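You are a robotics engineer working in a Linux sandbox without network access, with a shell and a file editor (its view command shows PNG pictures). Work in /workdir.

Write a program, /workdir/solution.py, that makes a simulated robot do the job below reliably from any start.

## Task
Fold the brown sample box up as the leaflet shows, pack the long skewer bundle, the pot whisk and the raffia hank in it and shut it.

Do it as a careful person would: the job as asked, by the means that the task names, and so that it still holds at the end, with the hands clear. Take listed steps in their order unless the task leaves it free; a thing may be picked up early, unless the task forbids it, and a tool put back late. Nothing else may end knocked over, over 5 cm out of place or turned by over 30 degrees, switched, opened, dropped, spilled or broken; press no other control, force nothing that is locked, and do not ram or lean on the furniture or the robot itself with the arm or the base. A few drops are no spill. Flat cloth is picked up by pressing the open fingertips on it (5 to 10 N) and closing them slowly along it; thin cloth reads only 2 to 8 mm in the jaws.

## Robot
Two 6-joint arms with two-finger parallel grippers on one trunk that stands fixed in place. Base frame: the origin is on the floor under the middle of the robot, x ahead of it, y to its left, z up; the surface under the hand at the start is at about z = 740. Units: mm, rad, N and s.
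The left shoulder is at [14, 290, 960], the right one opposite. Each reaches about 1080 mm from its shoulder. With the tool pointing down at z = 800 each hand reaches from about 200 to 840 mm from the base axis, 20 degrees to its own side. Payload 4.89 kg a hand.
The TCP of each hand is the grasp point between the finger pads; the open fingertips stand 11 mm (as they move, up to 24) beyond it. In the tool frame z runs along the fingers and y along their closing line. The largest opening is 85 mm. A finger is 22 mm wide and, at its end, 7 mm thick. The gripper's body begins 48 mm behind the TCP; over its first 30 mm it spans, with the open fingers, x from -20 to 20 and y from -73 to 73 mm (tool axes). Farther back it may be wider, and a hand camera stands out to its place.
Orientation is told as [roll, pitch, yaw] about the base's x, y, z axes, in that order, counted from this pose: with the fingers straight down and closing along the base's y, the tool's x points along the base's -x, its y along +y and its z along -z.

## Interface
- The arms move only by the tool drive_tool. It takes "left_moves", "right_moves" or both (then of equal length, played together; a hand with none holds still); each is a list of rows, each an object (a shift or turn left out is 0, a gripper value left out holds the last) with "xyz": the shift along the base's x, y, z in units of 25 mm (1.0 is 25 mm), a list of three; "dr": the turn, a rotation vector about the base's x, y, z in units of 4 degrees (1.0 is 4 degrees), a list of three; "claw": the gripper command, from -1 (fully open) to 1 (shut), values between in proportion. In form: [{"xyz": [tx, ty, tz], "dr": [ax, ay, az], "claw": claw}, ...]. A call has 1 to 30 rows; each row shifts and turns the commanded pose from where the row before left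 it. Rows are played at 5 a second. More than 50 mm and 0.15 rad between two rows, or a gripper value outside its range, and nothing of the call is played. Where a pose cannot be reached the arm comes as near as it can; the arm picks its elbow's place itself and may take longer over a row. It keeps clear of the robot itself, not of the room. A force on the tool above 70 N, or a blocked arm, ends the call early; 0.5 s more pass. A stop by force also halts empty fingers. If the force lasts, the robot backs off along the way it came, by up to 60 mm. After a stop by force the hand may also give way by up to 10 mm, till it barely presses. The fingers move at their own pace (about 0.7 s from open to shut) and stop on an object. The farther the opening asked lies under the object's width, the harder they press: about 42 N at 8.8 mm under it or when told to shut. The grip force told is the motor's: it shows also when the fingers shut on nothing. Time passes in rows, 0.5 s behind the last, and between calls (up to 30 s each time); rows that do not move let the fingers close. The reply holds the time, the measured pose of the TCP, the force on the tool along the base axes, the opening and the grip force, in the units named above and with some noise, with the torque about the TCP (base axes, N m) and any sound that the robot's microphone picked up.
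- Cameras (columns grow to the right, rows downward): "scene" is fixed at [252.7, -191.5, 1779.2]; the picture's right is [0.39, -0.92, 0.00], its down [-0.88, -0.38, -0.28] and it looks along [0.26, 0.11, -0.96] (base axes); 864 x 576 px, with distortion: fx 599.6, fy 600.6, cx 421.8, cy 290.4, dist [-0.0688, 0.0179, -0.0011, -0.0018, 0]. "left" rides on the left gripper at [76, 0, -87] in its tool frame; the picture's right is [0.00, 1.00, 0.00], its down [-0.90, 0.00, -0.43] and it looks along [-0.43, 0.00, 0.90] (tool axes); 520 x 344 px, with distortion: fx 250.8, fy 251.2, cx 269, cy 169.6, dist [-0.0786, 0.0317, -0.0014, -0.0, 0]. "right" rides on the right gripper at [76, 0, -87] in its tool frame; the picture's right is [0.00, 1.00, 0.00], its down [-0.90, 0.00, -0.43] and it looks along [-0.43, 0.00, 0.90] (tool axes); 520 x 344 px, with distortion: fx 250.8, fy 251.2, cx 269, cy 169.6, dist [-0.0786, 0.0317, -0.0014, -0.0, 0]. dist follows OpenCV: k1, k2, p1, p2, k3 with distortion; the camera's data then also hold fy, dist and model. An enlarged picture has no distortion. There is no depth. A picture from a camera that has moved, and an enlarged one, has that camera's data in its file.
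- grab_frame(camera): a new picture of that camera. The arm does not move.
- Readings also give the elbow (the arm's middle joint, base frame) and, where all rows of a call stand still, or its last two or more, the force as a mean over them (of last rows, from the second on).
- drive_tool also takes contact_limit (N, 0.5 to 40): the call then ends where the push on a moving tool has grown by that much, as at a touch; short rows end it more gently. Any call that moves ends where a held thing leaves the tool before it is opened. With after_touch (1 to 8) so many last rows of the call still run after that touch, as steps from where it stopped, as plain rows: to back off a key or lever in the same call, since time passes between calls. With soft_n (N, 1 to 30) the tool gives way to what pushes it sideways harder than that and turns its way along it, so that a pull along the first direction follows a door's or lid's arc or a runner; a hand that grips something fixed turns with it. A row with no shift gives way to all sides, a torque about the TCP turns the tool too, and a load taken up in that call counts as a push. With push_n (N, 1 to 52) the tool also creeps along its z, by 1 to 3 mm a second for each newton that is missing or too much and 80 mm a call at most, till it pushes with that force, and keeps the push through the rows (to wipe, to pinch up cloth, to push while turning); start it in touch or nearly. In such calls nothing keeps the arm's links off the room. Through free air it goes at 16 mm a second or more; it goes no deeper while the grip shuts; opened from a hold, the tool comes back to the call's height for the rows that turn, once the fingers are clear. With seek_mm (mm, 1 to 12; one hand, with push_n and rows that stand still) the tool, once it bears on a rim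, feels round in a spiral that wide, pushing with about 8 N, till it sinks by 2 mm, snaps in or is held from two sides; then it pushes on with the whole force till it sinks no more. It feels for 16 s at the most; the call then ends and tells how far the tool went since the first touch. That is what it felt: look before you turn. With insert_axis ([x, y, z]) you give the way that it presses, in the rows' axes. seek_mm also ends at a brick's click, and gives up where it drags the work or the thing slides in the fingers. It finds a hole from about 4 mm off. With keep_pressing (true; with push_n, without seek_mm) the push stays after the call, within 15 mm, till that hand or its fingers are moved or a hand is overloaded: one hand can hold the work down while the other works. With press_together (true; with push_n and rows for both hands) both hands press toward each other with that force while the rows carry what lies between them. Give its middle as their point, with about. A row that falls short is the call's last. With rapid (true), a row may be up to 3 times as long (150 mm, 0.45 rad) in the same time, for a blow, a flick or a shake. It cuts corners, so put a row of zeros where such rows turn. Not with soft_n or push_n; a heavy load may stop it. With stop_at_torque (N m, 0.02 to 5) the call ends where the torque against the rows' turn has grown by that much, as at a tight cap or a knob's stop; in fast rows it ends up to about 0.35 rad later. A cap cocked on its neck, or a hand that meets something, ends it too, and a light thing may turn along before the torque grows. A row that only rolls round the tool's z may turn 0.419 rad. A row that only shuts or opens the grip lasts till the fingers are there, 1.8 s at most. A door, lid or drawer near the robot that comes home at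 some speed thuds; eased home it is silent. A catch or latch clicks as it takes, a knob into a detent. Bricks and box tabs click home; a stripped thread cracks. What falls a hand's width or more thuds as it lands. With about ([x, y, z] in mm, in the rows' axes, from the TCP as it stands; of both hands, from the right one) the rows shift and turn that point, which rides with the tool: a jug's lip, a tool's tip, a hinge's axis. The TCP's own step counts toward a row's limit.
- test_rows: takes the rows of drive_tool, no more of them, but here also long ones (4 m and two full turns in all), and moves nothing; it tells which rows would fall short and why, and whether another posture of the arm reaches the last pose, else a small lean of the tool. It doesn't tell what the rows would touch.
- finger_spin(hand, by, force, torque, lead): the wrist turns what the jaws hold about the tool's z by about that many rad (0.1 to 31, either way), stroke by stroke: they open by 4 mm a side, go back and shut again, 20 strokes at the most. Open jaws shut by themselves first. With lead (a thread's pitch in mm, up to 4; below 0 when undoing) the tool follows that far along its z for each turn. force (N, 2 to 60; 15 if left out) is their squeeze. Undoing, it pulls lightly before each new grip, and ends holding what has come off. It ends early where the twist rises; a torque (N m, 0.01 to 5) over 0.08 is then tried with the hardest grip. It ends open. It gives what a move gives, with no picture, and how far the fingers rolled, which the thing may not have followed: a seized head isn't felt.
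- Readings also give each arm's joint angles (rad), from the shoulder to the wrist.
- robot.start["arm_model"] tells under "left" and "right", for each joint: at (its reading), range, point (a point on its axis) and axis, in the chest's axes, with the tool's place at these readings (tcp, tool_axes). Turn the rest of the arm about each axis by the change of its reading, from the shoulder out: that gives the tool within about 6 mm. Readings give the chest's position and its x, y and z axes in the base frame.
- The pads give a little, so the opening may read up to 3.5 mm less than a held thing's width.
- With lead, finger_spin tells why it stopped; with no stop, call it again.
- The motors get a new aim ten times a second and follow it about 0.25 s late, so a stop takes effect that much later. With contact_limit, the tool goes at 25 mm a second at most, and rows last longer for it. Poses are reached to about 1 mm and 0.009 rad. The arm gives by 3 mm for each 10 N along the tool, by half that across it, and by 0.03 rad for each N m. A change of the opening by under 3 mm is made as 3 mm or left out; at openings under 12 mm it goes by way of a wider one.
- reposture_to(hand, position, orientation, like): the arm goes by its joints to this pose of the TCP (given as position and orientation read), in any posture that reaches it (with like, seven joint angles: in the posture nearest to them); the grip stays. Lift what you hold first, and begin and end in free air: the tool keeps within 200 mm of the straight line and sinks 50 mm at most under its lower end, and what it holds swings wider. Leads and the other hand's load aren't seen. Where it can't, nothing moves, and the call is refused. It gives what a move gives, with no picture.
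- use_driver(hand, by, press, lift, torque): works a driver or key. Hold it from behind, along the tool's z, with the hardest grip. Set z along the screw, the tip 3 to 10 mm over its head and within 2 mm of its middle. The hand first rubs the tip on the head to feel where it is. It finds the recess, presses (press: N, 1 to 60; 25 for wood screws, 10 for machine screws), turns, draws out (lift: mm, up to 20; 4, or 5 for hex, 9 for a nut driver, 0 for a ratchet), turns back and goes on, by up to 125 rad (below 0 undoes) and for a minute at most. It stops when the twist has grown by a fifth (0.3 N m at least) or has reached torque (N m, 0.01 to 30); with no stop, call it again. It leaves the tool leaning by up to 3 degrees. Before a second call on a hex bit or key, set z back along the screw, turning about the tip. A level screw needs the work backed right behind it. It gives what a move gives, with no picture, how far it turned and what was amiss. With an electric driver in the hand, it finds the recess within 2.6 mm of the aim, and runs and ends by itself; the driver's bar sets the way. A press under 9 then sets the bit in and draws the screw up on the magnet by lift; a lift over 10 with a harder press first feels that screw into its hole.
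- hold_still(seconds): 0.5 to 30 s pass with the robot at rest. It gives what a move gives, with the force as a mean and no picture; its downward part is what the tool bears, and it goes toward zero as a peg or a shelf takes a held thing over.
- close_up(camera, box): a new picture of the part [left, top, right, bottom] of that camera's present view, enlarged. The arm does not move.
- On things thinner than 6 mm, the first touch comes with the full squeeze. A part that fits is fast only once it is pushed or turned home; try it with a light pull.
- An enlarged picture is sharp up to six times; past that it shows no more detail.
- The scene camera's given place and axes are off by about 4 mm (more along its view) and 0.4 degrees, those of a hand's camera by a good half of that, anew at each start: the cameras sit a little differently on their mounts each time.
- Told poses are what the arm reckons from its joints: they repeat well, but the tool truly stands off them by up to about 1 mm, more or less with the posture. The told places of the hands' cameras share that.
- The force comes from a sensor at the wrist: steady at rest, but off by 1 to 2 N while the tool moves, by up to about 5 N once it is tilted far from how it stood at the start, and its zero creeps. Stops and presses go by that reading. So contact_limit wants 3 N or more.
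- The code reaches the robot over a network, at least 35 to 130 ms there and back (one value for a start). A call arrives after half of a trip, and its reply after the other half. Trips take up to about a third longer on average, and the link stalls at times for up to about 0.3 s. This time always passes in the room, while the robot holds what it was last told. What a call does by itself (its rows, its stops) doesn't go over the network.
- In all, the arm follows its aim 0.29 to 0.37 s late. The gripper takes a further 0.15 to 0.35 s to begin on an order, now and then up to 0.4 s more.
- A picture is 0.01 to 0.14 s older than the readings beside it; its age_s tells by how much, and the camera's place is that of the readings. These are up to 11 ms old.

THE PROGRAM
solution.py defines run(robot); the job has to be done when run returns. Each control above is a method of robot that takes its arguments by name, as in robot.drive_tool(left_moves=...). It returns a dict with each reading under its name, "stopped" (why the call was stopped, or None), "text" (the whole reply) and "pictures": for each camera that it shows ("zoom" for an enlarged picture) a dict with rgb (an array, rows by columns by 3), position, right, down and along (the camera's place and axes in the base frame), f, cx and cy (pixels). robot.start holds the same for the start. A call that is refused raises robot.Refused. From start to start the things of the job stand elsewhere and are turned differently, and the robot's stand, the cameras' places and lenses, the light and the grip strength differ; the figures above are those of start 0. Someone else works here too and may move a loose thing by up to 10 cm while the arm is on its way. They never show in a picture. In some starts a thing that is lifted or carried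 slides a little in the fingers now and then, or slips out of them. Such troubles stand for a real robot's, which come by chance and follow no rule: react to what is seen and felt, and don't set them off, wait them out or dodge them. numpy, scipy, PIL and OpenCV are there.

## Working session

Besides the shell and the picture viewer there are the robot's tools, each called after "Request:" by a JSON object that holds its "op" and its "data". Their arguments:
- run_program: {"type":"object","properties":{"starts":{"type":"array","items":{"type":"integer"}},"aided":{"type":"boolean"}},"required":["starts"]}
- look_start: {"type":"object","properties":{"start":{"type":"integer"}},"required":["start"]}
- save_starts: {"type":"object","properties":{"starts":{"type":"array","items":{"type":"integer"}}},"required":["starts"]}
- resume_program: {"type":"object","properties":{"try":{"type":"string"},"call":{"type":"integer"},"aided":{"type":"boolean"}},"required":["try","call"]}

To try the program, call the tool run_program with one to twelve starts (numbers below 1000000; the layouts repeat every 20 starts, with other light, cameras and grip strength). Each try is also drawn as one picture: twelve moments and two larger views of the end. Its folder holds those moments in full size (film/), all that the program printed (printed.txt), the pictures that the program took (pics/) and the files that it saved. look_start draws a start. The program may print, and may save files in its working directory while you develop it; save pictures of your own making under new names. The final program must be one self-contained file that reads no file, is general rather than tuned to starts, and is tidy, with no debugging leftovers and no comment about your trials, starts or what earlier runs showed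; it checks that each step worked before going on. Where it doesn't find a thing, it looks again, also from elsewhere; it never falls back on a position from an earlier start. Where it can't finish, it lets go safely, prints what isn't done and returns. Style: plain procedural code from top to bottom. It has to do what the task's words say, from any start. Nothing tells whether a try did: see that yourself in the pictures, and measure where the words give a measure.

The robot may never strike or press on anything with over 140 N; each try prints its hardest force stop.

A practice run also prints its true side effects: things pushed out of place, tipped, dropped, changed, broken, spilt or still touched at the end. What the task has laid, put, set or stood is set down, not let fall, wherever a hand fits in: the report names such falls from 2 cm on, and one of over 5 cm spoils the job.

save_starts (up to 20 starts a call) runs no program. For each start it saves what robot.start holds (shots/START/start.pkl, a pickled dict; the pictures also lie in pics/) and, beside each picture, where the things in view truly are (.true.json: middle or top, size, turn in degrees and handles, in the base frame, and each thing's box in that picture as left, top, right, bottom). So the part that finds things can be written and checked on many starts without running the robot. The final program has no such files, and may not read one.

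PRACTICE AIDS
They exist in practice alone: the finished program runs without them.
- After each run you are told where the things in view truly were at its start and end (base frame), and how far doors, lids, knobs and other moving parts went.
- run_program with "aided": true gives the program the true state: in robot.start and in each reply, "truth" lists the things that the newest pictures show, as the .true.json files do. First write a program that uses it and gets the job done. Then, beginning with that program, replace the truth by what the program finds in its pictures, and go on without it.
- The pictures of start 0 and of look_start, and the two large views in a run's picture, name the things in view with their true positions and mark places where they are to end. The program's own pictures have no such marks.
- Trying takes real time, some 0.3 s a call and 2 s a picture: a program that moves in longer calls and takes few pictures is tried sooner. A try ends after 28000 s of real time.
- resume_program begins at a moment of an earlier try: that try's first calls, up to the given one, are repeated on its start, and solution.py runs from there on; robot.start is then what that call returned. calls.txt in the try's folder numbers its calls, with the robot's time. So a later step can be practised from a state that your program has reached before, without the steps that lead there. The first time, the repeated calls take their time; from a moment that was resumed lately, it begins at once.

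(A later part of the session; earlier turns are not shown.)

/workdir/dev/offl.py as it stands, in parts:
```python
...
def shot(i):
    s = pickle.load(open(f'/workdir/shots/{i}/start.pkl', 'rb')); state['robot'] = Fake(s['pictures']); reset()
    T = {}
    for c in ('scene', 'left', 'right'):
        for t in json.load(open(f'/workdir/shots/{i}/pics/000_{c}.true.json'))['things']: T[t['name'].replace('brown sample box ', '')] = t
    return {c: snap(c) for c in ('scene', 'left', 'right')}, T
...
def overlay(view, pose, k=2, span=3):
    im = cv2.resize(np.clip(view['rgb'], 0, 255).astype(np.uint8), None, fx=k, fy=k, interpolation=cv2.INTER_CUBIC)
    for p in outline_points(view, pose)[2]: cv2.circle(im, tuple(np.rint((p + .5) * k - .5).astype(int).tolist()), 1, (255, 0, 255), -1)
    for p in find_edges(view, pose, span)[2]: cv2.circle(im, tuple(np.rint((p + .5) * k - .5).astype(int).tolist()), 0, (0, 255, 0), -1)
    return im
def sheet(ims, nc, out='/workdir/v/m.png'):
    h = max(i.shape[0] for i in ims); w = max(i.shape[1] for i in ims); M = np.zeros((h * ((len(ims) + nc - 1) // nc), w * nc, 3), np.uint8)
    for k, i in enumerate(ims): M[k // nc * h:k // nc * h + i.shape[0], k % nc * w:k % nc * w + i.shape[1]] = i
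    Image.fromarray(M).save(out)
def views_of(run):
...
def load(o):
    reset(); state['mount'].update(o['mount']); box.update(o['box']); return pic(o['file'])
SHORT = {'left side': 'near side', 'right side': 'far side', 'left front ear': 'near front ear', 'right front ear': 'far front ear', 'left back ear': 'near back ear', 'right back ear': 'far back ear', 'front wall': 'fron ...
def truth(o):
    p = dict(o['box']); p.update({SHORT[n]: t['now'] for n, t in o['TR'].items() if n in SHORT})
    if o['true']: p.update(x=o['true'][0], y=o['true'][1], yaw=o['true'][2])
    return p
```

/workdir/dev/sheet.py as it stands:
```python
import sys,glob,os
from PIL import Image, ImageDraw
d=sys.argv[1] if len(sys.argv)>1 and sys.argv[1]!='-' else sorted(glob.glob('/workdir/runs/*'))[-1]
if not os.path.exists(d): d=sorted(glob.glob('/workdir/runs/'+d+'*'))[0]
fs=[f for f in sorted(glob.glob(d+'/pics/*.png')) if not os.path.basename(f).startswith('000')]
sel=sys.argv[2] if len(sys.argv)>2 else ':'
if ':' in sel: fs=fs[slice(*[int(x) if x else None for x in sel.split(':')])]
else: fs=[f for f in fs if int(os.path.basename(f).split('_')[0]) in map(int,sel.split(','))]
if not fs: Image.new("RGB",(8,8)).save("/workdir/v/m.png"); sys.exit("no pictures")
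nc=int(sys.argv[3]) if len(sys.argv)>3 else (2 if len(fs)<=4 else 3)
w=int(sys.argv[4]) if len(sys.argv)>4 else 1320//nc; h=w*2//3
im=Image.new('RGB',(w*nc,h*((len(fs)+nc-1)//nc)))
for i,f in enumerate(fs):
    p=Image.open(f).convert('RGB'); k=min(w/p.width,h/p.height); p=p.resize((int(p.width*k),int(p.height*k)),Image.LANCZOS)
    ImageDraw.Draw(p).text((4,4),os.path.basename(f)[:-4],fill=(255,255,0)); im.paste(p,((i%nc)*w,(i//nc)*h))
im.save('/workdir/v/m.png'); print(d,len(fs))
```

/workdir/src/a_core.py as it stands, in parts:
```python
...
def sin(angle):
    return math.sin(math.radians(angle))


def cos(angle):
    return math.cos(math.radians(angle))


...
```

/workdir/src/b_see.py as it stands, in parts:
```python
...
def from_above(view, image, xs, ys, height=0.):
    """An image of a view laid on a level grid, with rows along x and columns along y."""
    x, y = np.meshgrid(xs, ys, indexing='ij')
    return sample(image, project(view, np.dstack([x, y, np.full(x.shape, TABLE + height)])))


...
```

```bash
cd /workdir
cat > /tmp/t.py <<'EOF'
exec(open('/workdir/dev/offl.py').read())
for i in range(20):
    V, T = shot(i); L = T['leaflet']
    if i == 0: print(L)
    v = V['scene']; xs = np.arange(100, 1000, 2.); ys = np.arange(-600, 760, 2.)
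    blue = from_above(v, v['warmth'] < -0.04, xs, ys) > .5
    t = T['goods tray']; a = math.radians(t['yaw']); top = t['centre'][1] + 100 * (abs(math.cos(a)) + abs(math.sin(a)))
    a = math.radians(L['yaw']); c = np.array(L['centre'][:2]); d = np.array([math.cos(a), math.sin(a)]); n = np.array([-d[1], d[0]]); n *= np.sign(n[0])
    print(i, 'leaflet', np.round(L['centre']), round(L['yaw']), np.round(L['size']), 'edge', xs[int(np.median(blue[:, np.abs(ys - 200) < 300].argmax(0)))], 'tray', np.round(t['centre'][:2]), 'left edge', round(top), [ (k, np.round(x['centre'][:2]).tolist()) for k, x in T.items() if 'centre' in x and k not in SHORT and k not in ('leaflet', 'goods tray', 'brown sample box', 'inside', 'long skewer bundle', 'pot whisk', 'raffia hank')])
EOF
python3 /tmp/t.py
```

```text
Traceback (most recent call last):
  File "/tmp/t.py", line 3, in <module>
    V, T = shot(i); L = T['leaflet']
                        ~^^^^^^^^^^^
KeyError: 'leaflet'
```

```bash
cd /workdir && cat > /tmp/t.py <<'EOF'
exec(open('/workdir/dev/offl.py').read())
ims = []
for i in range(20):
    V, T = shot(i); v = V['scene']; xs = np.arange(100, 1000, 4.); ys = np.arange(-600, 760, 4.)
    blue = from_above(v, v['warmth'] < -0.04, xs, ys) > .5
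    im = np.clip(from_above(v, v['rgb'], xs, ys), 0, 255).astype(np.uint8).copy()
    for x in (480,): cv2.rectangle(im, (int((150 - 200 + 600) / 4), int((x - 190 - 100) / 4)), (int((150 + 300 + 600) / 4), int((x + 195 - 100) / 4)), (255, 255, 0))
    im = im[::-1, ::-1].copy(); cv2.putText(im, str(i), (4, 18), 0, .6, (255, 0, 0), 2); ims.append(im)
sheet(ims, 4)
EOF
python3 /tmp/t.py
```

```text
(no output)
```

View /workdir/v/m.png

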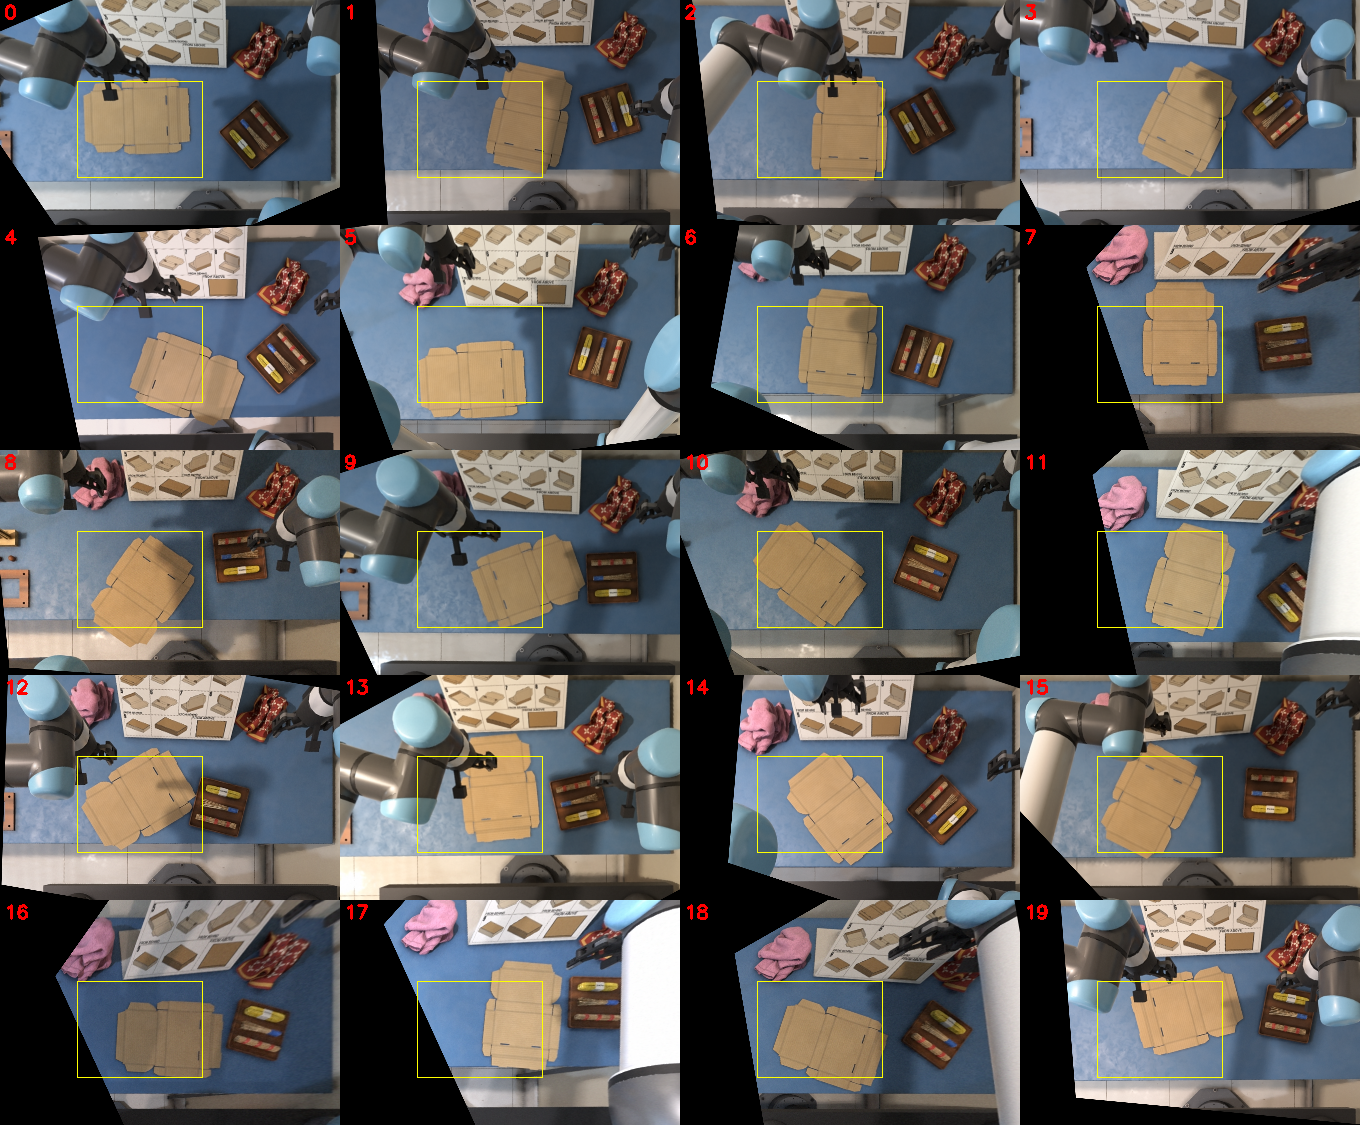

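```bash
cd /workdir && grep -h "fold_ear:657\|fold_ear:659" runs/046_start{20,32,36}/log.txt | cut -c1-150; echo; grep -h "LOCATE" runs/046_start20/log.txt | cut -c1-150
```

```text
[71] fold_ear:657 R(110.1,-41.2,13.9) F(-1,-5,1) w7.9/13N |d 1.1,0.4,-0.3 FFE=172
[72] fold_ear:659 R(102.6,-83.2,13.7) F(1,0,0) w34.1 |d 1.7,0.4,-0.4 FS=88 FFE=91
[78] fold_ear:657 R(-108.6,-39.1,14.3) F(1,1,1) w8.4/23N |d 0.7,0.2,-0.3 NS=90 NFE=172
[79] fold_ear:659 R(-102.0,-82.8,14.3) F(1,0,0) w34.3 |d 0.7,0.2,-0.3 NS=88 NFE=91
[124] fold_ear:657 L(108.1,39.8,13.8) F(-4,2,-0) w8.4/42N |d -0.9,1.9,-0.4 FBE=172
[125] fold_ear:659 L(103.0,83.0,13.4) F(1,1,-1) w34.1 |d -0.9,1.9,-0.4 FBE=91
[131] fold_ear:657 L(-108.6,39.3,13.0) F(1,5,-1) w8.4/6N |d 0.1,1.0,-0.5 NBE=172
[132] fold_ear:659 L(-101.5,82.8,12.7) F(1,1,-1) w34.1 |d 0.1,1.2,-0.5 NBE=91
[138] fold_ear:657 L(-108.6,40.5,13.1) F(0,7,-1) w8.4/6N |d -0.5,1.1,-0.4 NS=92 NBE=172
[139] fold_ear:659 L(-101.8,82.8,14.0) F(0,1,-1) w34.1 |d -0.5,1.3,-0.5 NBE=96
[145] fold_ear:657 L(-109.0,40.3,13.3) F(2,5,-1) w8.8/8N |d -0.8,1.6,-0.4 NBE=172
[146] fold_ear:659 L(-101.9,82.0,13.8) F(1,1,-1) w32.8 |d -0.6,1.6,-0.7 NBE=99
[101] fold_ear:657 R(110.3,-41.3,13.5) F(1,-5,2) w7.7/9N |d 1.2,1.3,-0.0 FFE=172
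[102] fold_ear:659 R(102.2,-83.7,12.8) F(0,0,-0) w34.3 |d 1.4,1.5,-0.2 FFE=91
[108] fold_ear:657 R(-108.8,-40.2,13.1) F(5,2,-0) w7.9/37N |d 0.6,0.7,-0.1 NFE=172
[109] fold_ear:659 R(-103.5,-84.5,13.6) F(0,0,-0) w34.3 |d 0.6,0.7,-0.1 NFE=94
[111] fold_ear:657 R(110.0,-40.4,14.0) F(-2,-4,2) w8.0/20N |d 0.6,-0.4,0.3 FFE=172
[112] fold_ear:659 R(103.4,-83.1,13.9) F(0,1,-0) w34.0 |d 0.8,-0.4,0.3 FS=88 FFE=92
[118] fold_ear:657 R(-108.6,-39.8,14.0) F(0,-3,-0) w8.0/39N |d 0.0,-0.3,0.2 NFE=172
[119] fold_ear:659 R(-101.8,-83.1,14.0) F(-0,1,-0) w35.1 |d 0.0,-0.3,0.2 NS=89 NFE=92
[237] fold_ear:657 L(109.1,41.9,14.1) F(-4,7,2) w7.6/17N |d -0.5,-0.1,-0.1 FBE=172
[238] fold_ear:659 L(102.7,84.0,13.6) F(-1,-0,0) w34.0 |d -0.5,-0.1,-0.1 FBE=91
[244] fold_ear:657 L(-108.2,41.6,13.1) F(1,4,-1) w7.6/9N |d 0.8,-0.9,0.1 NBE=172
[245] fold_ear:659 L(-102.0,84.8,13.7) F(-1,-0,-0) w34.0 |d 0.8,-0.9,0.1 NBE=91

  [22] LOCATE True 0.97 at 533.8,143.0,2.0 err 0.2,-0.8,0.0 
  [30] LOCATE True 1.00 at 496.7,159.6,0.7 err 0.7,-0.4,-0.3 
  [35] LOCATE True 0.97 at 497.2,159.0,0.8 err 0.6,-1.0,0.0 FS=-2(0) FFE=-0(0) FBE=-0(0)
  [45] LOCATE True 0.97 at 497.1,159.3,0.8 err 0.5,-0.7,0.0 FS=90(90) FFE=-42(-41) FBE=-41(-41)
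  [52] LOCATE True 0.97 at 497.5,159.3,0.8 err 0.7,-0.7,-0.0 NS=-1(0) NFE=-0(0) NBE=-0(0)
  [62] LOCATE True 0.97 at 503.6,159.2,0.6 err 0.2,-1.8,0.4 NS=88(87) NFE=-43(-42) NBE=-42(-42)
  [68] LOCATE True 0.98 at 500.5,159.8,0.5 err -0.1,-0.4,0.3 
  [75] LOCATE True 0.99 at 501.9,160.0,0.5 err -0.5,-0.2,0.3 FFE=90(91)
  [82] LOCATE True 1.00 at 502.8,160.3,0.4 err 0.2,0.1,0.3 NFE=90(91)
  [88] LOCATE True 0.91 at 502.7,161.8,0.5 err -0.7,-0.0,0.4 FW=2(1) WT=21(21) IW=1(1)
  [96] LOCATE True 0.99 at 503.8,161.8,0.5 err 0.4,0.6,0.4 FW=50(52) WT=37(56) IW=27(1)
  [110] LOCATE True 0.80 at 503.6,161.8,0.4 err 0.2,0.6,0.3 FW=89(89) WT=90(77) IW=90(102)
  [115] LOCATE True 0.80 at 503.7,162.1,0.5 err 0.3,0.9,0.4 FW=88(89) WT=90(93) IW=90(86)
  [121] LOCATE True 1.00 at 502.5,158.9,0.6 err 1.1,-1.9,0.4 
  [128] LOCATE True 1.00 at 502.7,159.2,0.6 err 1.1,-1.6,0.4 FBE=90(91)
  [135] LOCATE True 1.00 at 503.9,158.9,0.6 err 1.1,-1.5,0.6 NBE=90(91)
  [142] LOCATE True 1.00 at 504.4,158.4,0.7 err 1.0,-1.8,0.5 NBE=90(96)
  [149] LOCATE True 1.00 at 505.2,158.7,0.4 err 1.4,-1.3,0.4 NBE=90(99)
  [155] LOCATE True 1.00 at 503.7,159.6,0.2 err 0.5,-0.5,0.2 FW=0(0)
  [166] LOCATE True 1.00 at 503.5,160.2,0.5 err 0.3,-0.6,0.3 FW=93(93)
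  [172] LOCATE True 1.00 at 506.0,160.0,1.0 err 2.4,-1.1,0.7 NW=2(0)
  [182] LOCATE True 1.00 at 511.9,160.6,1.0 err 2.7,-1.4,1.0 NW=90(90)
  [188] LOCATE True 1.00 at 506.1,160.3,0.8 err 1.3,-0.7,0.5 FLA=2(0)
  [197] LOCATE True 1.00 at 508.2,160.1,1.0 err 1.7,0.1,0.2 FLA=95(75)
  [203] LOCATE True 0.50 at 507.6,166.7,0.9 err 1.2,6.3,0.0 BW=-0(0) LID=-0(0)
  [210] LOCATE True 1.00 at 508.5,162.5,1.0 err 1.3,-0.7,0.1 BW=10(12) LID=-1(-2)
  [217] LOCATE True 1.00 at 509.0,162.2,1.2 err 1.8,-0.6,0.3 BW=11(12) LID=-2(-2)
```

```bash
cd /workdir && sed -n '/checkpoint fold_ears_front/,/checkpoint fold_front/p' runs/046_start20/log.txt | cut -c1-170;  sed -n '/checkpoint fold_ears_front/,/checkpoint fold_front/p' runs/046_start36/log.txt | cut -c1-170
```

```text
== checkpoint fold_ears_front call 82 t=215.9
[83] prise:588 R(0.5,-122.8,12.1) F(-0,-0,0) w70.0 |d -0.2,-0.1,-0.3 
[84] prise:590 R(1.0,-112.1,3.5) F(-1,-21,4) w72.8/11N |d 0.0,0.7,-0.3 
[85] prise:593 R(1.3,-89.4,40.7) F(-2,-10,7) w71.5/7N |d 0.4,1.9,-0.4 WT=48 IW=15
[86] prise:594 R(0.5,-122.4,10.1) F(-0,-0,1) w70.0 |d 0.4,1.9,-0.4 WT=21
[87] look:440 R(-0.0,-184.1,282.1) F(-0,-0,-0) w82.7 |d 0.6,1.5,-0.3 
  [88] LOCATE True 0.91 at 502.7,161.8,0.5 err -0.7,-0.0,0.4 FW=2(1) WT=21(21) IW=1(1)
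[89] roll_front:687 R(0.4,-139.3,39.4) F(-2,0,2) w70.0 |d 0.7,-0.2,-0.4 
[90] roll_front:688 R(0.8,-106.7,55.1) F(-1,-1,-1) w70.0 |d 0.7,-0.4,-0.4 tilt1 FW=9 WT=29 IW=4
[91] roll_front:689 R(0.3,-43.2,71.9) F(0,-3,2) w30.4 |d 0.7,-0.4,-0.4 FW=79 WT=36 IW=7
[92] roll_front:690 R(1.2,-25.3,30.8) F(-0,-1,8) w31.2 |d 0.7,-0.6,-0.4 NS=90 FS=90 FW=91 WT=98 IW=13
[93] roll_front:690 R(1.2,-25.3,30.8) F(-0,-1,8) w31.2 |d 0.7,-0.6,-0.4 
[94] roll_front:691 R(1.0,-79.4,97.1) F(-0,0,-0) w29.9 |d 0.7,-0.6,-0.4 FW=52 WT=56
[95] look:440 R(0.3,-34.9,282.3) F(-0,-0,0) w85.1 |d 0.7,-0.6,-0.4 
  [96] LOCATE True 0.99 at 503.8,161.8,0.5 err 0.4,0.6,0.4 FW=50(52) WT=37(56) IW=27(1)
[97] tuck_front:704 R(-59.9,-125.4,75.6) F(-1,-0,2) w42.5 |d -0.4,-0.6,-0.4 
[98] tuck_front:705 R(-59.9,-120.5,49.8) F(-2,-0,2) w42.5 |d -0.4,-0.6,-0.4 
[99] tuck_front:706 R(-58.7,-50.5,35.1) F(-1,-2,2) w40.7 |d -0.4,-0.8,-0.3 FW=91 WT=86 IW=5
[100] tuck_front:706 R(-58.9,-57.5,15.9) F(0,-3,12) w26.8/6N |d -0.4,-0.6,-0.4 WT=98 IW=43
[101] tuck_front:711 R(-58.8,-57.6,10.1) F(0,-2,9) w26.4/4N |d -0.4,-0.6,-0.4 IW=50
[102] tuck_front:711 R(-59.0,-59.5,9.2) F(-1,-3,4) w29.3/7N |d -0.4,-0.6,-0.4 IW=54
[103] tuck_front:711 R(-59.1,-68.3,10.4) F(-1,-12,6) w13.6/23N |d -0.4,-0.6,-0.4 WT=70 IW=110
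[104] tuck_front:711 R(-59.1,-68.2,10.5) F(1,-2,5) w13.6/39N |d -0.4,-0.6,-0.4 
[105] tuck_front:711 R(-58.7,-66.9,9.9) F(1,2,3) w10.8/28N |d -0.4,-0.6,-0.4 
[106] tuck_front:711 R(-59.1,-66.2,9.7) F(2,3,4) w9.2/38N |d -0.4,-0.6,-0.4 NFE=90 FFE=90
[107] tuck_front:712 R(-59.1,-66.0,10.4) F(0,0,1) w29.9 |d -0.4,-0.6,-0.4 WT=75 IW=104
[108] tuck_front:713 R(-58.8,-66.9,59.0) F(-1,-1,-0) w29.9 |d -0.4,-0.6,-0.4 
[109] look:440 R(2.1,-33.8,282.8) F(-0,-0,0) w85.1 |d -0.4,-0.6,-0.4 WT=77 IW=102
  [110] LOCATE True 0.80 at 503.6,161.8,0.4 err 0.2,0.6,0.3 FW=89(89) WT=90(77) IW=90(102)
[111] press_front:719 R(-18.1,-63.3,50.4) F(0,-1,1) w0.0/31N |d -0.2,-0.6,-0.3 
[112] press_front:720 R(-17.5,-62.3,40.2) F(-4,-1,27) w0.0/33N |d -0.2,-0.6,-0.3 WT=93 IW=86 // heard: click, click
[113] press_front:721 R(-18.2,-63.8,60.2) F(-1,-1,-0) w0.0/30N |d -0.2,-0.6,-0.3 
[114] look:440 R(1.3,-34.1,282.5) F(-0,-0,-0) w85.1 |d -0.2,-0.6,-0.3 
  [115] LOCATE True 0.80 at 503.7,162.1,0.5 err 0.3,0.9,0.4 FW=88(89) WT=90(93) IW=90(86)
== checkpoint fold_front call 115 t=308.6
== checkpoint fold_ears_front call 122 t=290.6
[123] prise:588 R(0.9,-121.6,12.1) F(0,0,0) w70.5 |d -0.3,-0.4,0.3 
[124] prise:590 R(1.4,-111.4,3.0) F(0,-22,3) w73.2/12N |d -0.3,1.2,0.3 
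[125] prise:593 R(1.3,-89.8,40.2) F(1,-8,5) w72.0/6N |d -0.3,2.2,0.3 WT=48 IW=15
[126] prise:594 R(0.9,-122.8,10.0) F(-0,0,-0) w70.5 |d -0.3,1.6,0.3 WT=21 IW=2
[127] look:440 R(1.0,-184.0,282.4) F(0,0,-0) w83.2 |d -0.3,1.4,0.2 
  [128] LOCATE True 0.92 at 439.5,127.9,-1.5 err 1.1,0.9,-0.2 FW=2(1) WT=21(21) IW=1(2)
[129] roll_front:687 R(0.5,-139.3,39.7) F(-1,1,0) w70.9 |d -0.9,-0.9,0.2 
[130] roll_front:688 R(0.4,-106.3,55.2) F(-2,-0,-1) w71.2 |d -0.9,-0.9,0.2 tilt2 FW=7 WT=29 IW=5 BW=2
[131] roll_front:689 R(-0.0,-43.0,70.9) F(1,-2,-0) w30.4 |d -0.9,-0.9,0.2 tilt1 FW=82 WT=34 IW=7
[132] roll_front:690 R(0.6,-24.5,31.5) F(-2,-1,8) w30.8 |d -0.9,-1.1,0.3 FS=90 FW=91 WT=98 IW=14
[133] roll_front:690 R(0.6,-24.5,31.4) F(-2,-1,8) w30.8 |d -0.9,-1.1,0.3 
[134] roll_front:691 R(0.1,-78.9,96.5) F(0,0,-0) w30.0 |d -0.9,-1.1,0.3 FW=52 WT=56 IW=3
[135] look:440 R(0.6,-34.3,282.3) F(-0,-0,-1) w84.7 |d -0.9,-1.3,0.3 
  [136] LOCATE True 1.00 at 439.3,127.5,-1.4 err 0.7,0.9,-0.3 FW=51(52) WT=58(56) IW=2(3)
[137] tuck_front:704 R(-60.8,-125.8,75.0) F(-1,1,0) w42.4 |d -0.7,-1.1,0.3 
[138] tuck_front:705 R(-59.9,-120.7,50.3) F(-1,1,0) w42.4 |d -0.7,-1.1,0.3 
[139] tuck_front:706 R(-59.1,-51.4,34.6) F(0,-4,2) w40.1 |d -0.7,-1.3,0.3 FW=91 WT=85 IW=6
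[140] tuck_front:706 R(-59.4,-59.4,13.3) F(-0,-4,7) w25.3/8N |d -0.7,-1.1,0.3 NFE=90 WT=97 IW=50
[141] tuck_front:711 R(-59.4,-57.7,10.0) F(1,-0,6) w28.3 |d -0.7,-1.1,0.3 FFE=90 IW=48
[142] tuck_front:711 R(-59.2,-60.8,8.4) F(1,-5,2) w28.3/7N |d -0.7,-1.1,0.3 IW=55
[143] tuck_front:711 R(-59.6,-68.4,10.2) F(-0,-15,7) w15.2/25N |d -0.7,-0.9,0.3 WT=68 IW=109
[144] tuck_front:711 R(-60.0,-68.9,10.9) F(-1,-6,5) w13.7/37N |d -0.7,-0.5,-0.3 tilt1 
[145] tuck_front:711 R(-59.6,-67.4,10.0) F(-1,-1,3) w11.2/28N |d -0.7,-0.5,-0.3 tilt1 IW=111
[146] tuck_front:711 R(-59.5,-67.1,8.7) F(-1,2,4) w9.1/37N |d -0.7,-0.5,-0.3 
[147] tuck_front:712 R(-59.9,-67.2,9.8) F(-0,0,0) w30.0 |d -0.7,-0.5,-0.3 WT=70 IW=108
[148] tuck_front:713 R(-59.6,-66.5,58.9) F(-0,0,-1) w30.0 |d -0.7,-0.5,-0.3 FW=53 WT=56 IW=64
[149] look:440 R(1.1,-34.1,283.1) F(0,0,-0) w85.1 |d -0.7,-0.5,-0.3 
  [150] LOCATE True 1.00 at 439.5,128.6,-1.6 err 0.9,1.6,0.1 FW=51(53) WT=55(56) IW=65(64)
[151] tuck_front:704 R(-59.7,-124.4,75.1) F(-1,1,0) w42.4 |d -0.9,-1.8,-0.1 
[152] tuck_front:705 R(-58.8,-119.6,50.5) F(-1,1,0) w42.4 |d -0.9,-1.8,-0.1 
[153] tuck_front:706 R(-58.2,-51.1,35.6) F(-0,-5,3) w42.0 |d -0.7,-1.8,-0.1 NFE=101 FFE=101 FW=91
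[154] tuck_front:706 R(-57.3,-60.7,15.7) F(-0,-4,-0) w23.6/5N |d -0.7,-1.6,-0.1 NFE=94 FFE=94 WT=70 IW=80 // stopped in row 9 (right hand): the held thing left the tool; 
[155] tuck_front:706 R(-58.3,-60.2,13.8) F(4,-11,9) w23.9/7N |d -0.7,-1.6,-0.1 NFE=92 FFE=92
[156] tuck_front:711 R(-61.0,-58.1,5.8) F(1,-7,1) w27.9/8N |d -0.9,-1.6,-0.2 FW=89 WT=68 IW=83
[157] tuck_front:711 R(-61.0,-60.8,7.7) F(1,-10,2) w27.2/8N |d -0.9,-1.6,-0.2 tilt1 NFE=94 FFE=94 FW=91 WT=70 IW=85
[158] tuck_front:711 R(-61.9,-68.2,10.0) F(-4,-18,9) w14.1/37N |d -1.1,-0.6,-0.4 tilt2 NFE=90 FFE=90 IW=109
[159] tuck_front:711 R(-62.0,-68.2,10.1) F(-1,-8,6) w14.1/37N |d -1.1,-0.6,-0.4 tilt2 
[160] tuck_front:711 R(-61.5,-66.6,9.6) F(-5,-6,6) w9.7/40N |d -1.1,-0.6,-0.4 tilt2 
[161] tuck_front:711 R(-61.6,-66.6,6.7) F(-3,-1,-4) w9.1/39N |d -1.1,-0.6,-0.4 tilt1 
[162] tuck_front:712 R(-61.9,-66.8,7.5) F(0,1,-1) w30.0 |d -1.1,-1.0,-0.3 
[163] tuck_front:713 R(-61.3,-66.5,58.0) F(0,0,-1) w30.0 |d -1.1,-1.2,-0.3 FW=53 WT=56 IW=65
[164] look:440 R(0.6,-33.4,282.3) F(-0,0,-0) w85.1 |d -1.1,-1.6,-0.4 
  [165] LOCATE True 0.93 at 439.4,130.2,-2.1 err 1.0,3.2,-0.1 FW=50(53) WT=38(56) IW=63(65)
[166] tuck_front:704 R(-60.5,-124.5,74.9) F(-1,1,0) w42.4 |d -1.0,-3.2,0.1 
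[167] tuck_front:705 R(-60.5,-119.5,49.4) F(-1,1,0) w42.4 |d -1.0,-3.2,0.1 
[168] tuck_front:706 R(-59.8,-52.4,34.8) F(0,-8,2) w41.6/4N |d -1.0,-3.2,0.1 NFE=92 FFE=92 FW=91
[169] tuck_front:706 R(-59.0,-61.4,15.1) F(-0,-15,13) w23.2/9N |d -1.0,-3.2,0.1 NFE=95 FFE=95 WT=70 IW=81
[170] tuck_front:711 R(-59.6,-59.3,8.7) F(1,-8,6) w27.9/5N |d -1.0,-3.2,0.1 NFE=92 FFE=92 IW=79
[171] tuck_front:711 R(-59.5,-61.8,7.5) F(0,-10,1) w28.3/7N |d -1.0,-3.0,-0.0 NFE=94 FFE=94 WT=72 IW=82
[172] tuck_front:711 R(-60.7,-69.3,9.8) F(-3,-23,10) w14.4/40N |d -1.6,-1.6,-0.8 tilt1 NFE=90 FFE=90 WT=69 IW=111
[173] tuck_front:711 R(-61.0,-68.8,10.9) F(-4,-11,8) w14.1/40N |d -1.6,-1.4,-0.8 tilt2 
[174] tuck_front:711 R(-60.8,-67.2,10.7) F(0,-7,6) w10.1/39N |d -1.6,-1.4,-0.8 tilt1 
[175] tuck_front:711 R(-60.4,-67.2,8.2) F(-3,-5,1) w9.1/37N |d -1.6,-1.6,-0.8 WT=68 IW=112
[176] tuck_front:712 R(-60.3,-65.4,9.6) F(-1,2,1) w30.4 |d -1.6,-2.0,-0.8 FW=87 IW=89
[177] tuck_front:713 R(-60.5,-66.7,58.2) F(-0,0,-1) w30.0 |d -1.6,-2.2,-0.7 NFE=88 FFE=88 FW=53 WT=57 IW=66
[178] look:440 R(1.0,-32.2,282.3) F(-0,0,-1) w85.1 |d -1.6,-2.2,-0.7 
  [179] LOCATE True 0.98 at 438.7,129.2,-2.6 err 0.9,1.2,0.2 FW=53(53) WT=56(57) IW=65(66)
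[180] tuck_front:704 R(-60.9,-123.9,75.2) F(-1,2,-0) w42.4 |d -0.9,-1.2,-0.2 
[181] tuck_front:705 R(-60.8,-118.5,50.1) F(-1,2,-0) w42.4 |d -0.9,-1.2,-0.2 
[182] tuck_front:706 R(-60.9,-50.4,35.8) F(-0,-7,4) w41.2/4N |d -0.9,-1.2,-0.2 FS=89 NFE=102 FFE=102 FW=91 WT=56 IW=64
[183] tuck_front:706 R(-60.3,-58.4,13.9) F(1,-10,8) w26.0/7N |d -0.9,-1.2,-0.2 NFE=94 FFE=94 WT=68 IW=80
[184] tuck_front:711 R(-60.8,-57.8,9.2) F(1,-7,6) w28.3/5N |d -0.9,-1.2,-0.2 NFE=92 FFE=92 FW=90 WT=69
[185] tuck_front:711 R(-60.8,-60.2,7.7) F(1,-11,1) w28.9/7N |d -0.9,-1.2,-0.2 NFE=94 FFE=94 WT=72 IW=82
[186] tuck_front:711 R(-61.7,-68.1,9.8) F(-5,-21,9) w14.1/38N |d -1.3,-0.2,-0.4 tilt1 NFE=90 FFE=90 WT=69 IW=111
[187] tuck_front:711 R(-61.9,-67.7,10.6) F(-3,-11,7) w13.7/37N |d -1.3,-0.2,-0.4 tilt1 
[188] tuck_front:711 R(-61.7,-66.3,10.4) F(-1,-6,3) w10.8/27N |d -1.3,-0.2,-0.4 tilt1 
[189] tuck_front:711 R(-61.8,-66.0,8.5) F(-2,-5,-2) w9.1/37N |d -1.3,-0.2,-0.4 
[190] tuck_front:712 R(-61.5,-64.5,10.4) F(1,2,1) w30.4 |d -1.3,-0.2,-0.4 FW=87 IW=88
[191] tuck_front:713 R(-61.5,-64.6,58.8) F(-0,1,-1) w30.0 |d -1.1,-1.0,-0.3 NFE=88 FFE=87 FW=53 WT=57 IW=66
[192] look:440 R(-0.6,-31.9,282.7) F(-0,0,-1) w85.1 |d -1.1,-1.2,-0.4 
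  [193] LOCATE True 0.95 at 438.4,129.5,-3.1 err 0.8,1.5,-0.0 FW=53(53) WT=56(57) IW=65(66)
[194] tuck_front:704 R(-61.2,-123.5,75.8) F(-1,2,-0) w42.4 |d -0.8,-1.5,0.0 
[195] tuck_front:705 R(-61.6,-117.9,50.2) F(-1,2,-0) w42.4 |d -0.8,-1.5,0.0 
[196] tuck_front:706 R(-61.6,-50.8,36.1) F(-0,-6,3) w41.2 |d -0.8,-1.5,0.0 NFE=104 FFE=104 FW=91
[197] tuck_front:706 R(-60.9,-61.2,15.5) F(-1,-0,-3) w25.6 |d -1.0,-1.5,0.0 tilt1 NFE=90 FFE=90 FW=86 WT=70 IW=82 // stopped in row 9 (right hand): the held thing left th
[198] tuck_front:706 R(-60.4,-59.2,12.2) F(-0,-4,4) w26.0 |d -1.0,-1.5,0.0 FW=90 IW=80
[199] tuck_front:711 R(-61.0,-58.4,6.0) F(-0,-2,-1) w27.9 |d -1.0,-1.5,0.0 IW=82
[200] tuck_front:711 R(-60.9,-60.3,7.4) F(0,-6,0) w29.6/8N |d -1.0,-1.5,0.0 NFE=92 FFE=92 WT=62 IW=91
[201] tuck_front:711 R(-61.9,-67.8,10.6) F(-5,-17,10) w14.4/39N |d -1.4,-0.5,-0.7 tilt2 NFE=90 FFE=90 WT=69 IW=111
[202] tuck_front:711 R(-61.9,-67.8,10.6) F(-3,-7,6) w14.4/39N |d -1.4,-0.5,-0.7 tilt2 
[203] tuck_front:711 R(-61.5,-66.4,10.1) F(-3,-2,5) w10.1/40N |d -1.4,-0.5,-0.2 tilt2 
[204] tuck_front:711 R(-61.4,-66.7,6.7) F(-1,3,-4) w9.1/39N |d -1.2,-0.7,-0.1 WT=67 IW=113
[205] tuck_front:712 R(-61.5,-66.6,8.5) F(1,2,1) w30.4 |d -1.2,-1.3,-0.1 FW=88 WT=70 IW=91
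[206] tuck_front:713 R(-60.5,-67.2,57.8) F(0,1,-1) w30.0 |d -1.2,-1.3,-0.1 NFE=88 FFE=87 FW=53 WT=57 IW=65
[207] look:440 R(-0.5,-33.9,282.0) F(0,1,-1) w85.1 |d -1.2,-1.3,-0.1 
  [208] LOCATE True 0.98 at 438.1,128.8,-3.3 err 0.9,0.6,-0.2 FW=54(53) WT=56(57) IW=65(65)
[209] tuck_front:704 R(-61.1,-125.3,74.8) F(-0,2,-0) w42.4 |d -0.9,-0.6,0.2 
[210] tuck_front:705 R(-60.8,-119.3,50.1) F(-1,2,0) w42.4 |d -0.9,-0.6,0.2 
[211] tuck_front:706 R(-59.8,-50.5,33.6) F(1,-6,0) w40.9 |d -0.9,-0.8,0.3 NFE=90 FFE=90 FW=91
[212] tuck_front:706 R(-59.9,-58.7,12.6) F(2,-2,-1) w25.3 |d -0.9,-0.6,0.2 NFE=92 WT=70 IW=81 // stopped in row 9 (right hand): the held thing left the tool; the commande
[213] tuck_front:706 R(-60.2,-58.7,11.8) F(1,-5,5) w25.6/4N |d -0.9,-0.6,0.2 
[214] tuck_front:711 R(-61.0,-57.7,6.3) F(1,-1,1) w29.3 |d -0.9,-0.6,0.2 FW=88
[215] tuck_front:711 R(-61.1,-60.4,6.9) F(-0,-8,2) w27.6/7N |d -0.9,-0.6,0.2 tilt1 NFE=94 FFE=94 FW=91 WT=72 IW=84
[216] tuck_front:711 R(-61.6,-68.1,9.9) F(-2,-16,10) w14.1/38N |d -1.1,-0.2,0.2 tilt2 NFE=90 FFE=90 IW=108
[217] tuck_front:711 R(-61.6,-68.1,9.8) F(-1,-9,7) w14.1/37N |d -1.1,-0.2,0.2 tilt2 
[218] tuck_front:711 R(-61.3,-66.5,9.9) F(-2,-3,6) w9.7/39N |d -1.1,-0.2,0.2 tilt2 
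[219] tuck_front:711 R(-61.3,-66.3,6.0) F(1,3,-4) w9.1/38N |d -1.1,-0.6,0.2 tilt1 IW=110
[220] tuck_front:712 R(-61.7,-66.5,6.7) F(0,0,0) w30.0 |d -1.1,-0.8,0.1 WT=74 IW=105
[221] tuck_front:713 R(-61.5,-66.7,57.8) F(1,0,-1) w30.0 |d -1.1,-0.8,0.1 
[222] look:440 R(-0.9,-32.8,282.0) F(-0,0,-1) w85.1 |d -1.1,-0.8,0.1 WT=75 IW=103
  [223] LOCATE True 0.89 at 438.6,132.3,-3.6 err 1.6,4.3,-0.4 FW=80(89) WT=49(75) IW=27(103)
[224] press_front:719 R(-20.6,-62.7,50.3) F(1,0,-1) w0.0/32N |d -1.6,-4.3,0.4 
[225] press_front:720 R(-20.4,-59.9,35.8) F(-2,2,18) w0.0/33N |d -1.6,-4.3,0.4 FW=89 WT=84 IW=94 // heard: click, click
[226] press_front:721 R(-20.9,-63.6,59.6) F(1,1,-1) w0.0/33N |d -1.6,-7.3,0.5 
[227] look:440 R(-0.6,-32.9,281.9) F(0,0,-1) w85.1 |d -1.6,-7.3,0.5 
  [228] LOCATE True 0.77 at 438.0,127.0,-3.0 err 1.0,2.0,0.1 FW=86(89) WT=90(84) IW=90(94)
== checkpoint fold_front call 228 t=568.0
```

```bash
cd /workdir
cat > /tmp/t.py <<'EOF'
exec(open('/workdir/dev/offl.py').read())
ims = []
for r, ns in (('046_start36', (136, 223, 228)), ('046_start20', (115, 197, 203))):
    for o in views_of(r):
        if o['n'] in ns:
            v = load(o); ims.append(overlay(v, truth(o), 2)[60:600, 290:790]); print(o['n'], o['file'])
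sheet(ims, 3)
EOF
python3 /tmp/t.py
```

```text
136 /workdir/runs/046_start36/pics/169_right.png
223 /workdir/runs/046_start36/pics/265_right.png
228 /workdir/runs/046_start36/pics/270_right.png
115 /workdir/runs/046_start20/pics/146_right.png
197 /workdir/runs/046_start20/pics/237_left.png
203 /workdir/runs/046_start20/pics/244_left.png
```

View /workdir/v/m.png

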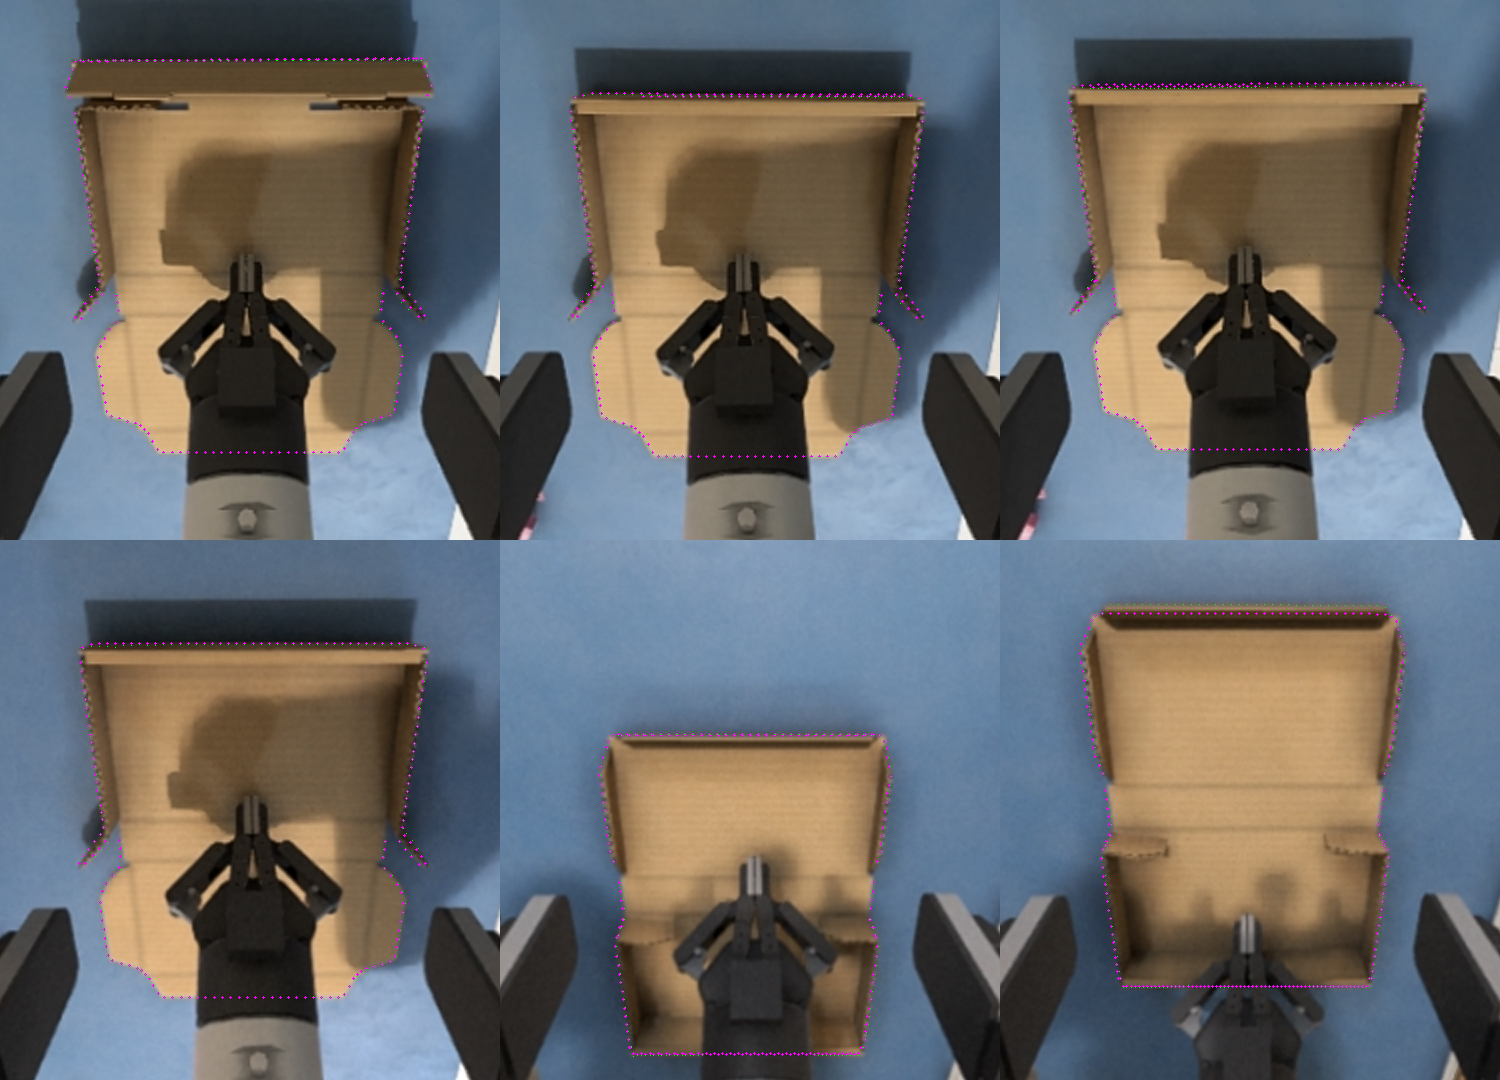

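```bash
cd /workdir && ls runs/043_start20/pics | tr '\n' ' '; python3 dev/sheet.py runs/043_start20 : 3 500; cat runs/043_start20/solution.py | tail -50; sed -n '/def shoehorn/,$p' dev/steps.py
```

```text
227_scene.json 227_scene.png 229_right.json 229_right.png 233_right.json 233_right.png 235_right.json 235_right.png 241_right.json 241_right.png 243_right.json 243_right.png 248_right.json 248_right.png 250_right.json 250_right.png 256_right.json 256_right.png 258_right.json 258_right.png 262_right.json 262_right.png 265_right.json 265_right.png 271_right.json 271_right.png 272_scene.json 272_scene.png 273_zoom.json 273_zoom.png runs/043_start20 15
exec(open('/workdir/dev/lib.py').read()); exec(open('/workdir/dev/steps.py').read())
import pickle
def run(robot):
    init(robot); frame(); box(); h='right'
    print({k:(v['centre'],v['yaw']) for k,v in S['truth'].items() if 'yaw' in v and 'centre' in v})
    for name,v in (('long skewer bundle',-35),('raffia hank',39),('pot whisk',2)):
        t=S['truth'][name]; c=np.array(t['centre']); a=D(t['yaw']); d=np.array([math.cos(a),math.sin(a),0])
        if d[0]>0: d=-d
        R=axes(-UP,d)
        g=tip(np.r_[c[:2],740+110],R,50); mv(h,route(h,g,100)+[g]); frame('right')
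        t=S['truth'][name]; c=np.array(t['centre']); print(name,t)
        mv(h,tip(np.r_[c[:2],747],R,50),step=15); say('down',[h])
        mv(h,[tip(np.r_[c[:2],747],R,24)]+[(tip(np.r_[c[:2],747],R,24)[0],R,0)]*4,step=15); say('grip',[h]); print(S['r']['right_finger_force'])
        w=S['r']['right_opening']
        shift(h,UP*60,step=15); say('lifted',[h]); frame('right'); print(S['truth'][name])
        box(); Q=orient((-1,0))
        mv(h,[(tip(W(0,v,67),Q,w)[0],Q,0)],step=30); frame('right'); print(S['truth'][name])
        mv(h,[(tip(W(0,v,12),Q,w)[0],Q,0)],step=10); say('low',[h])
        mv(h,[(tip(W(0,v,2),Q,w)[0],Q,0)],step=3,contact_limit=4); say('touch',[h])
        shift(h,UP*0,w=w+10); wait(.5); say('open',[h])
        shift(h,UP*90,step=15); frame('right'); print(S['truth'][name])
    frame(); zoom()
def shoehorn(h,f=20,v=-59,lean=14):
    R=orient((0,-1),(0,-lean)); P=lambda z: tip(W(0,v,z),R,0,(-10.5,0,0))
    z=41.2+(70.5+v)*math.tan(D(lean))
    mv(h,route(h,P(z+8))+[P(z+8)]); mv(h,P(z),step=3); hold(h,f); say('horn',[h])
```

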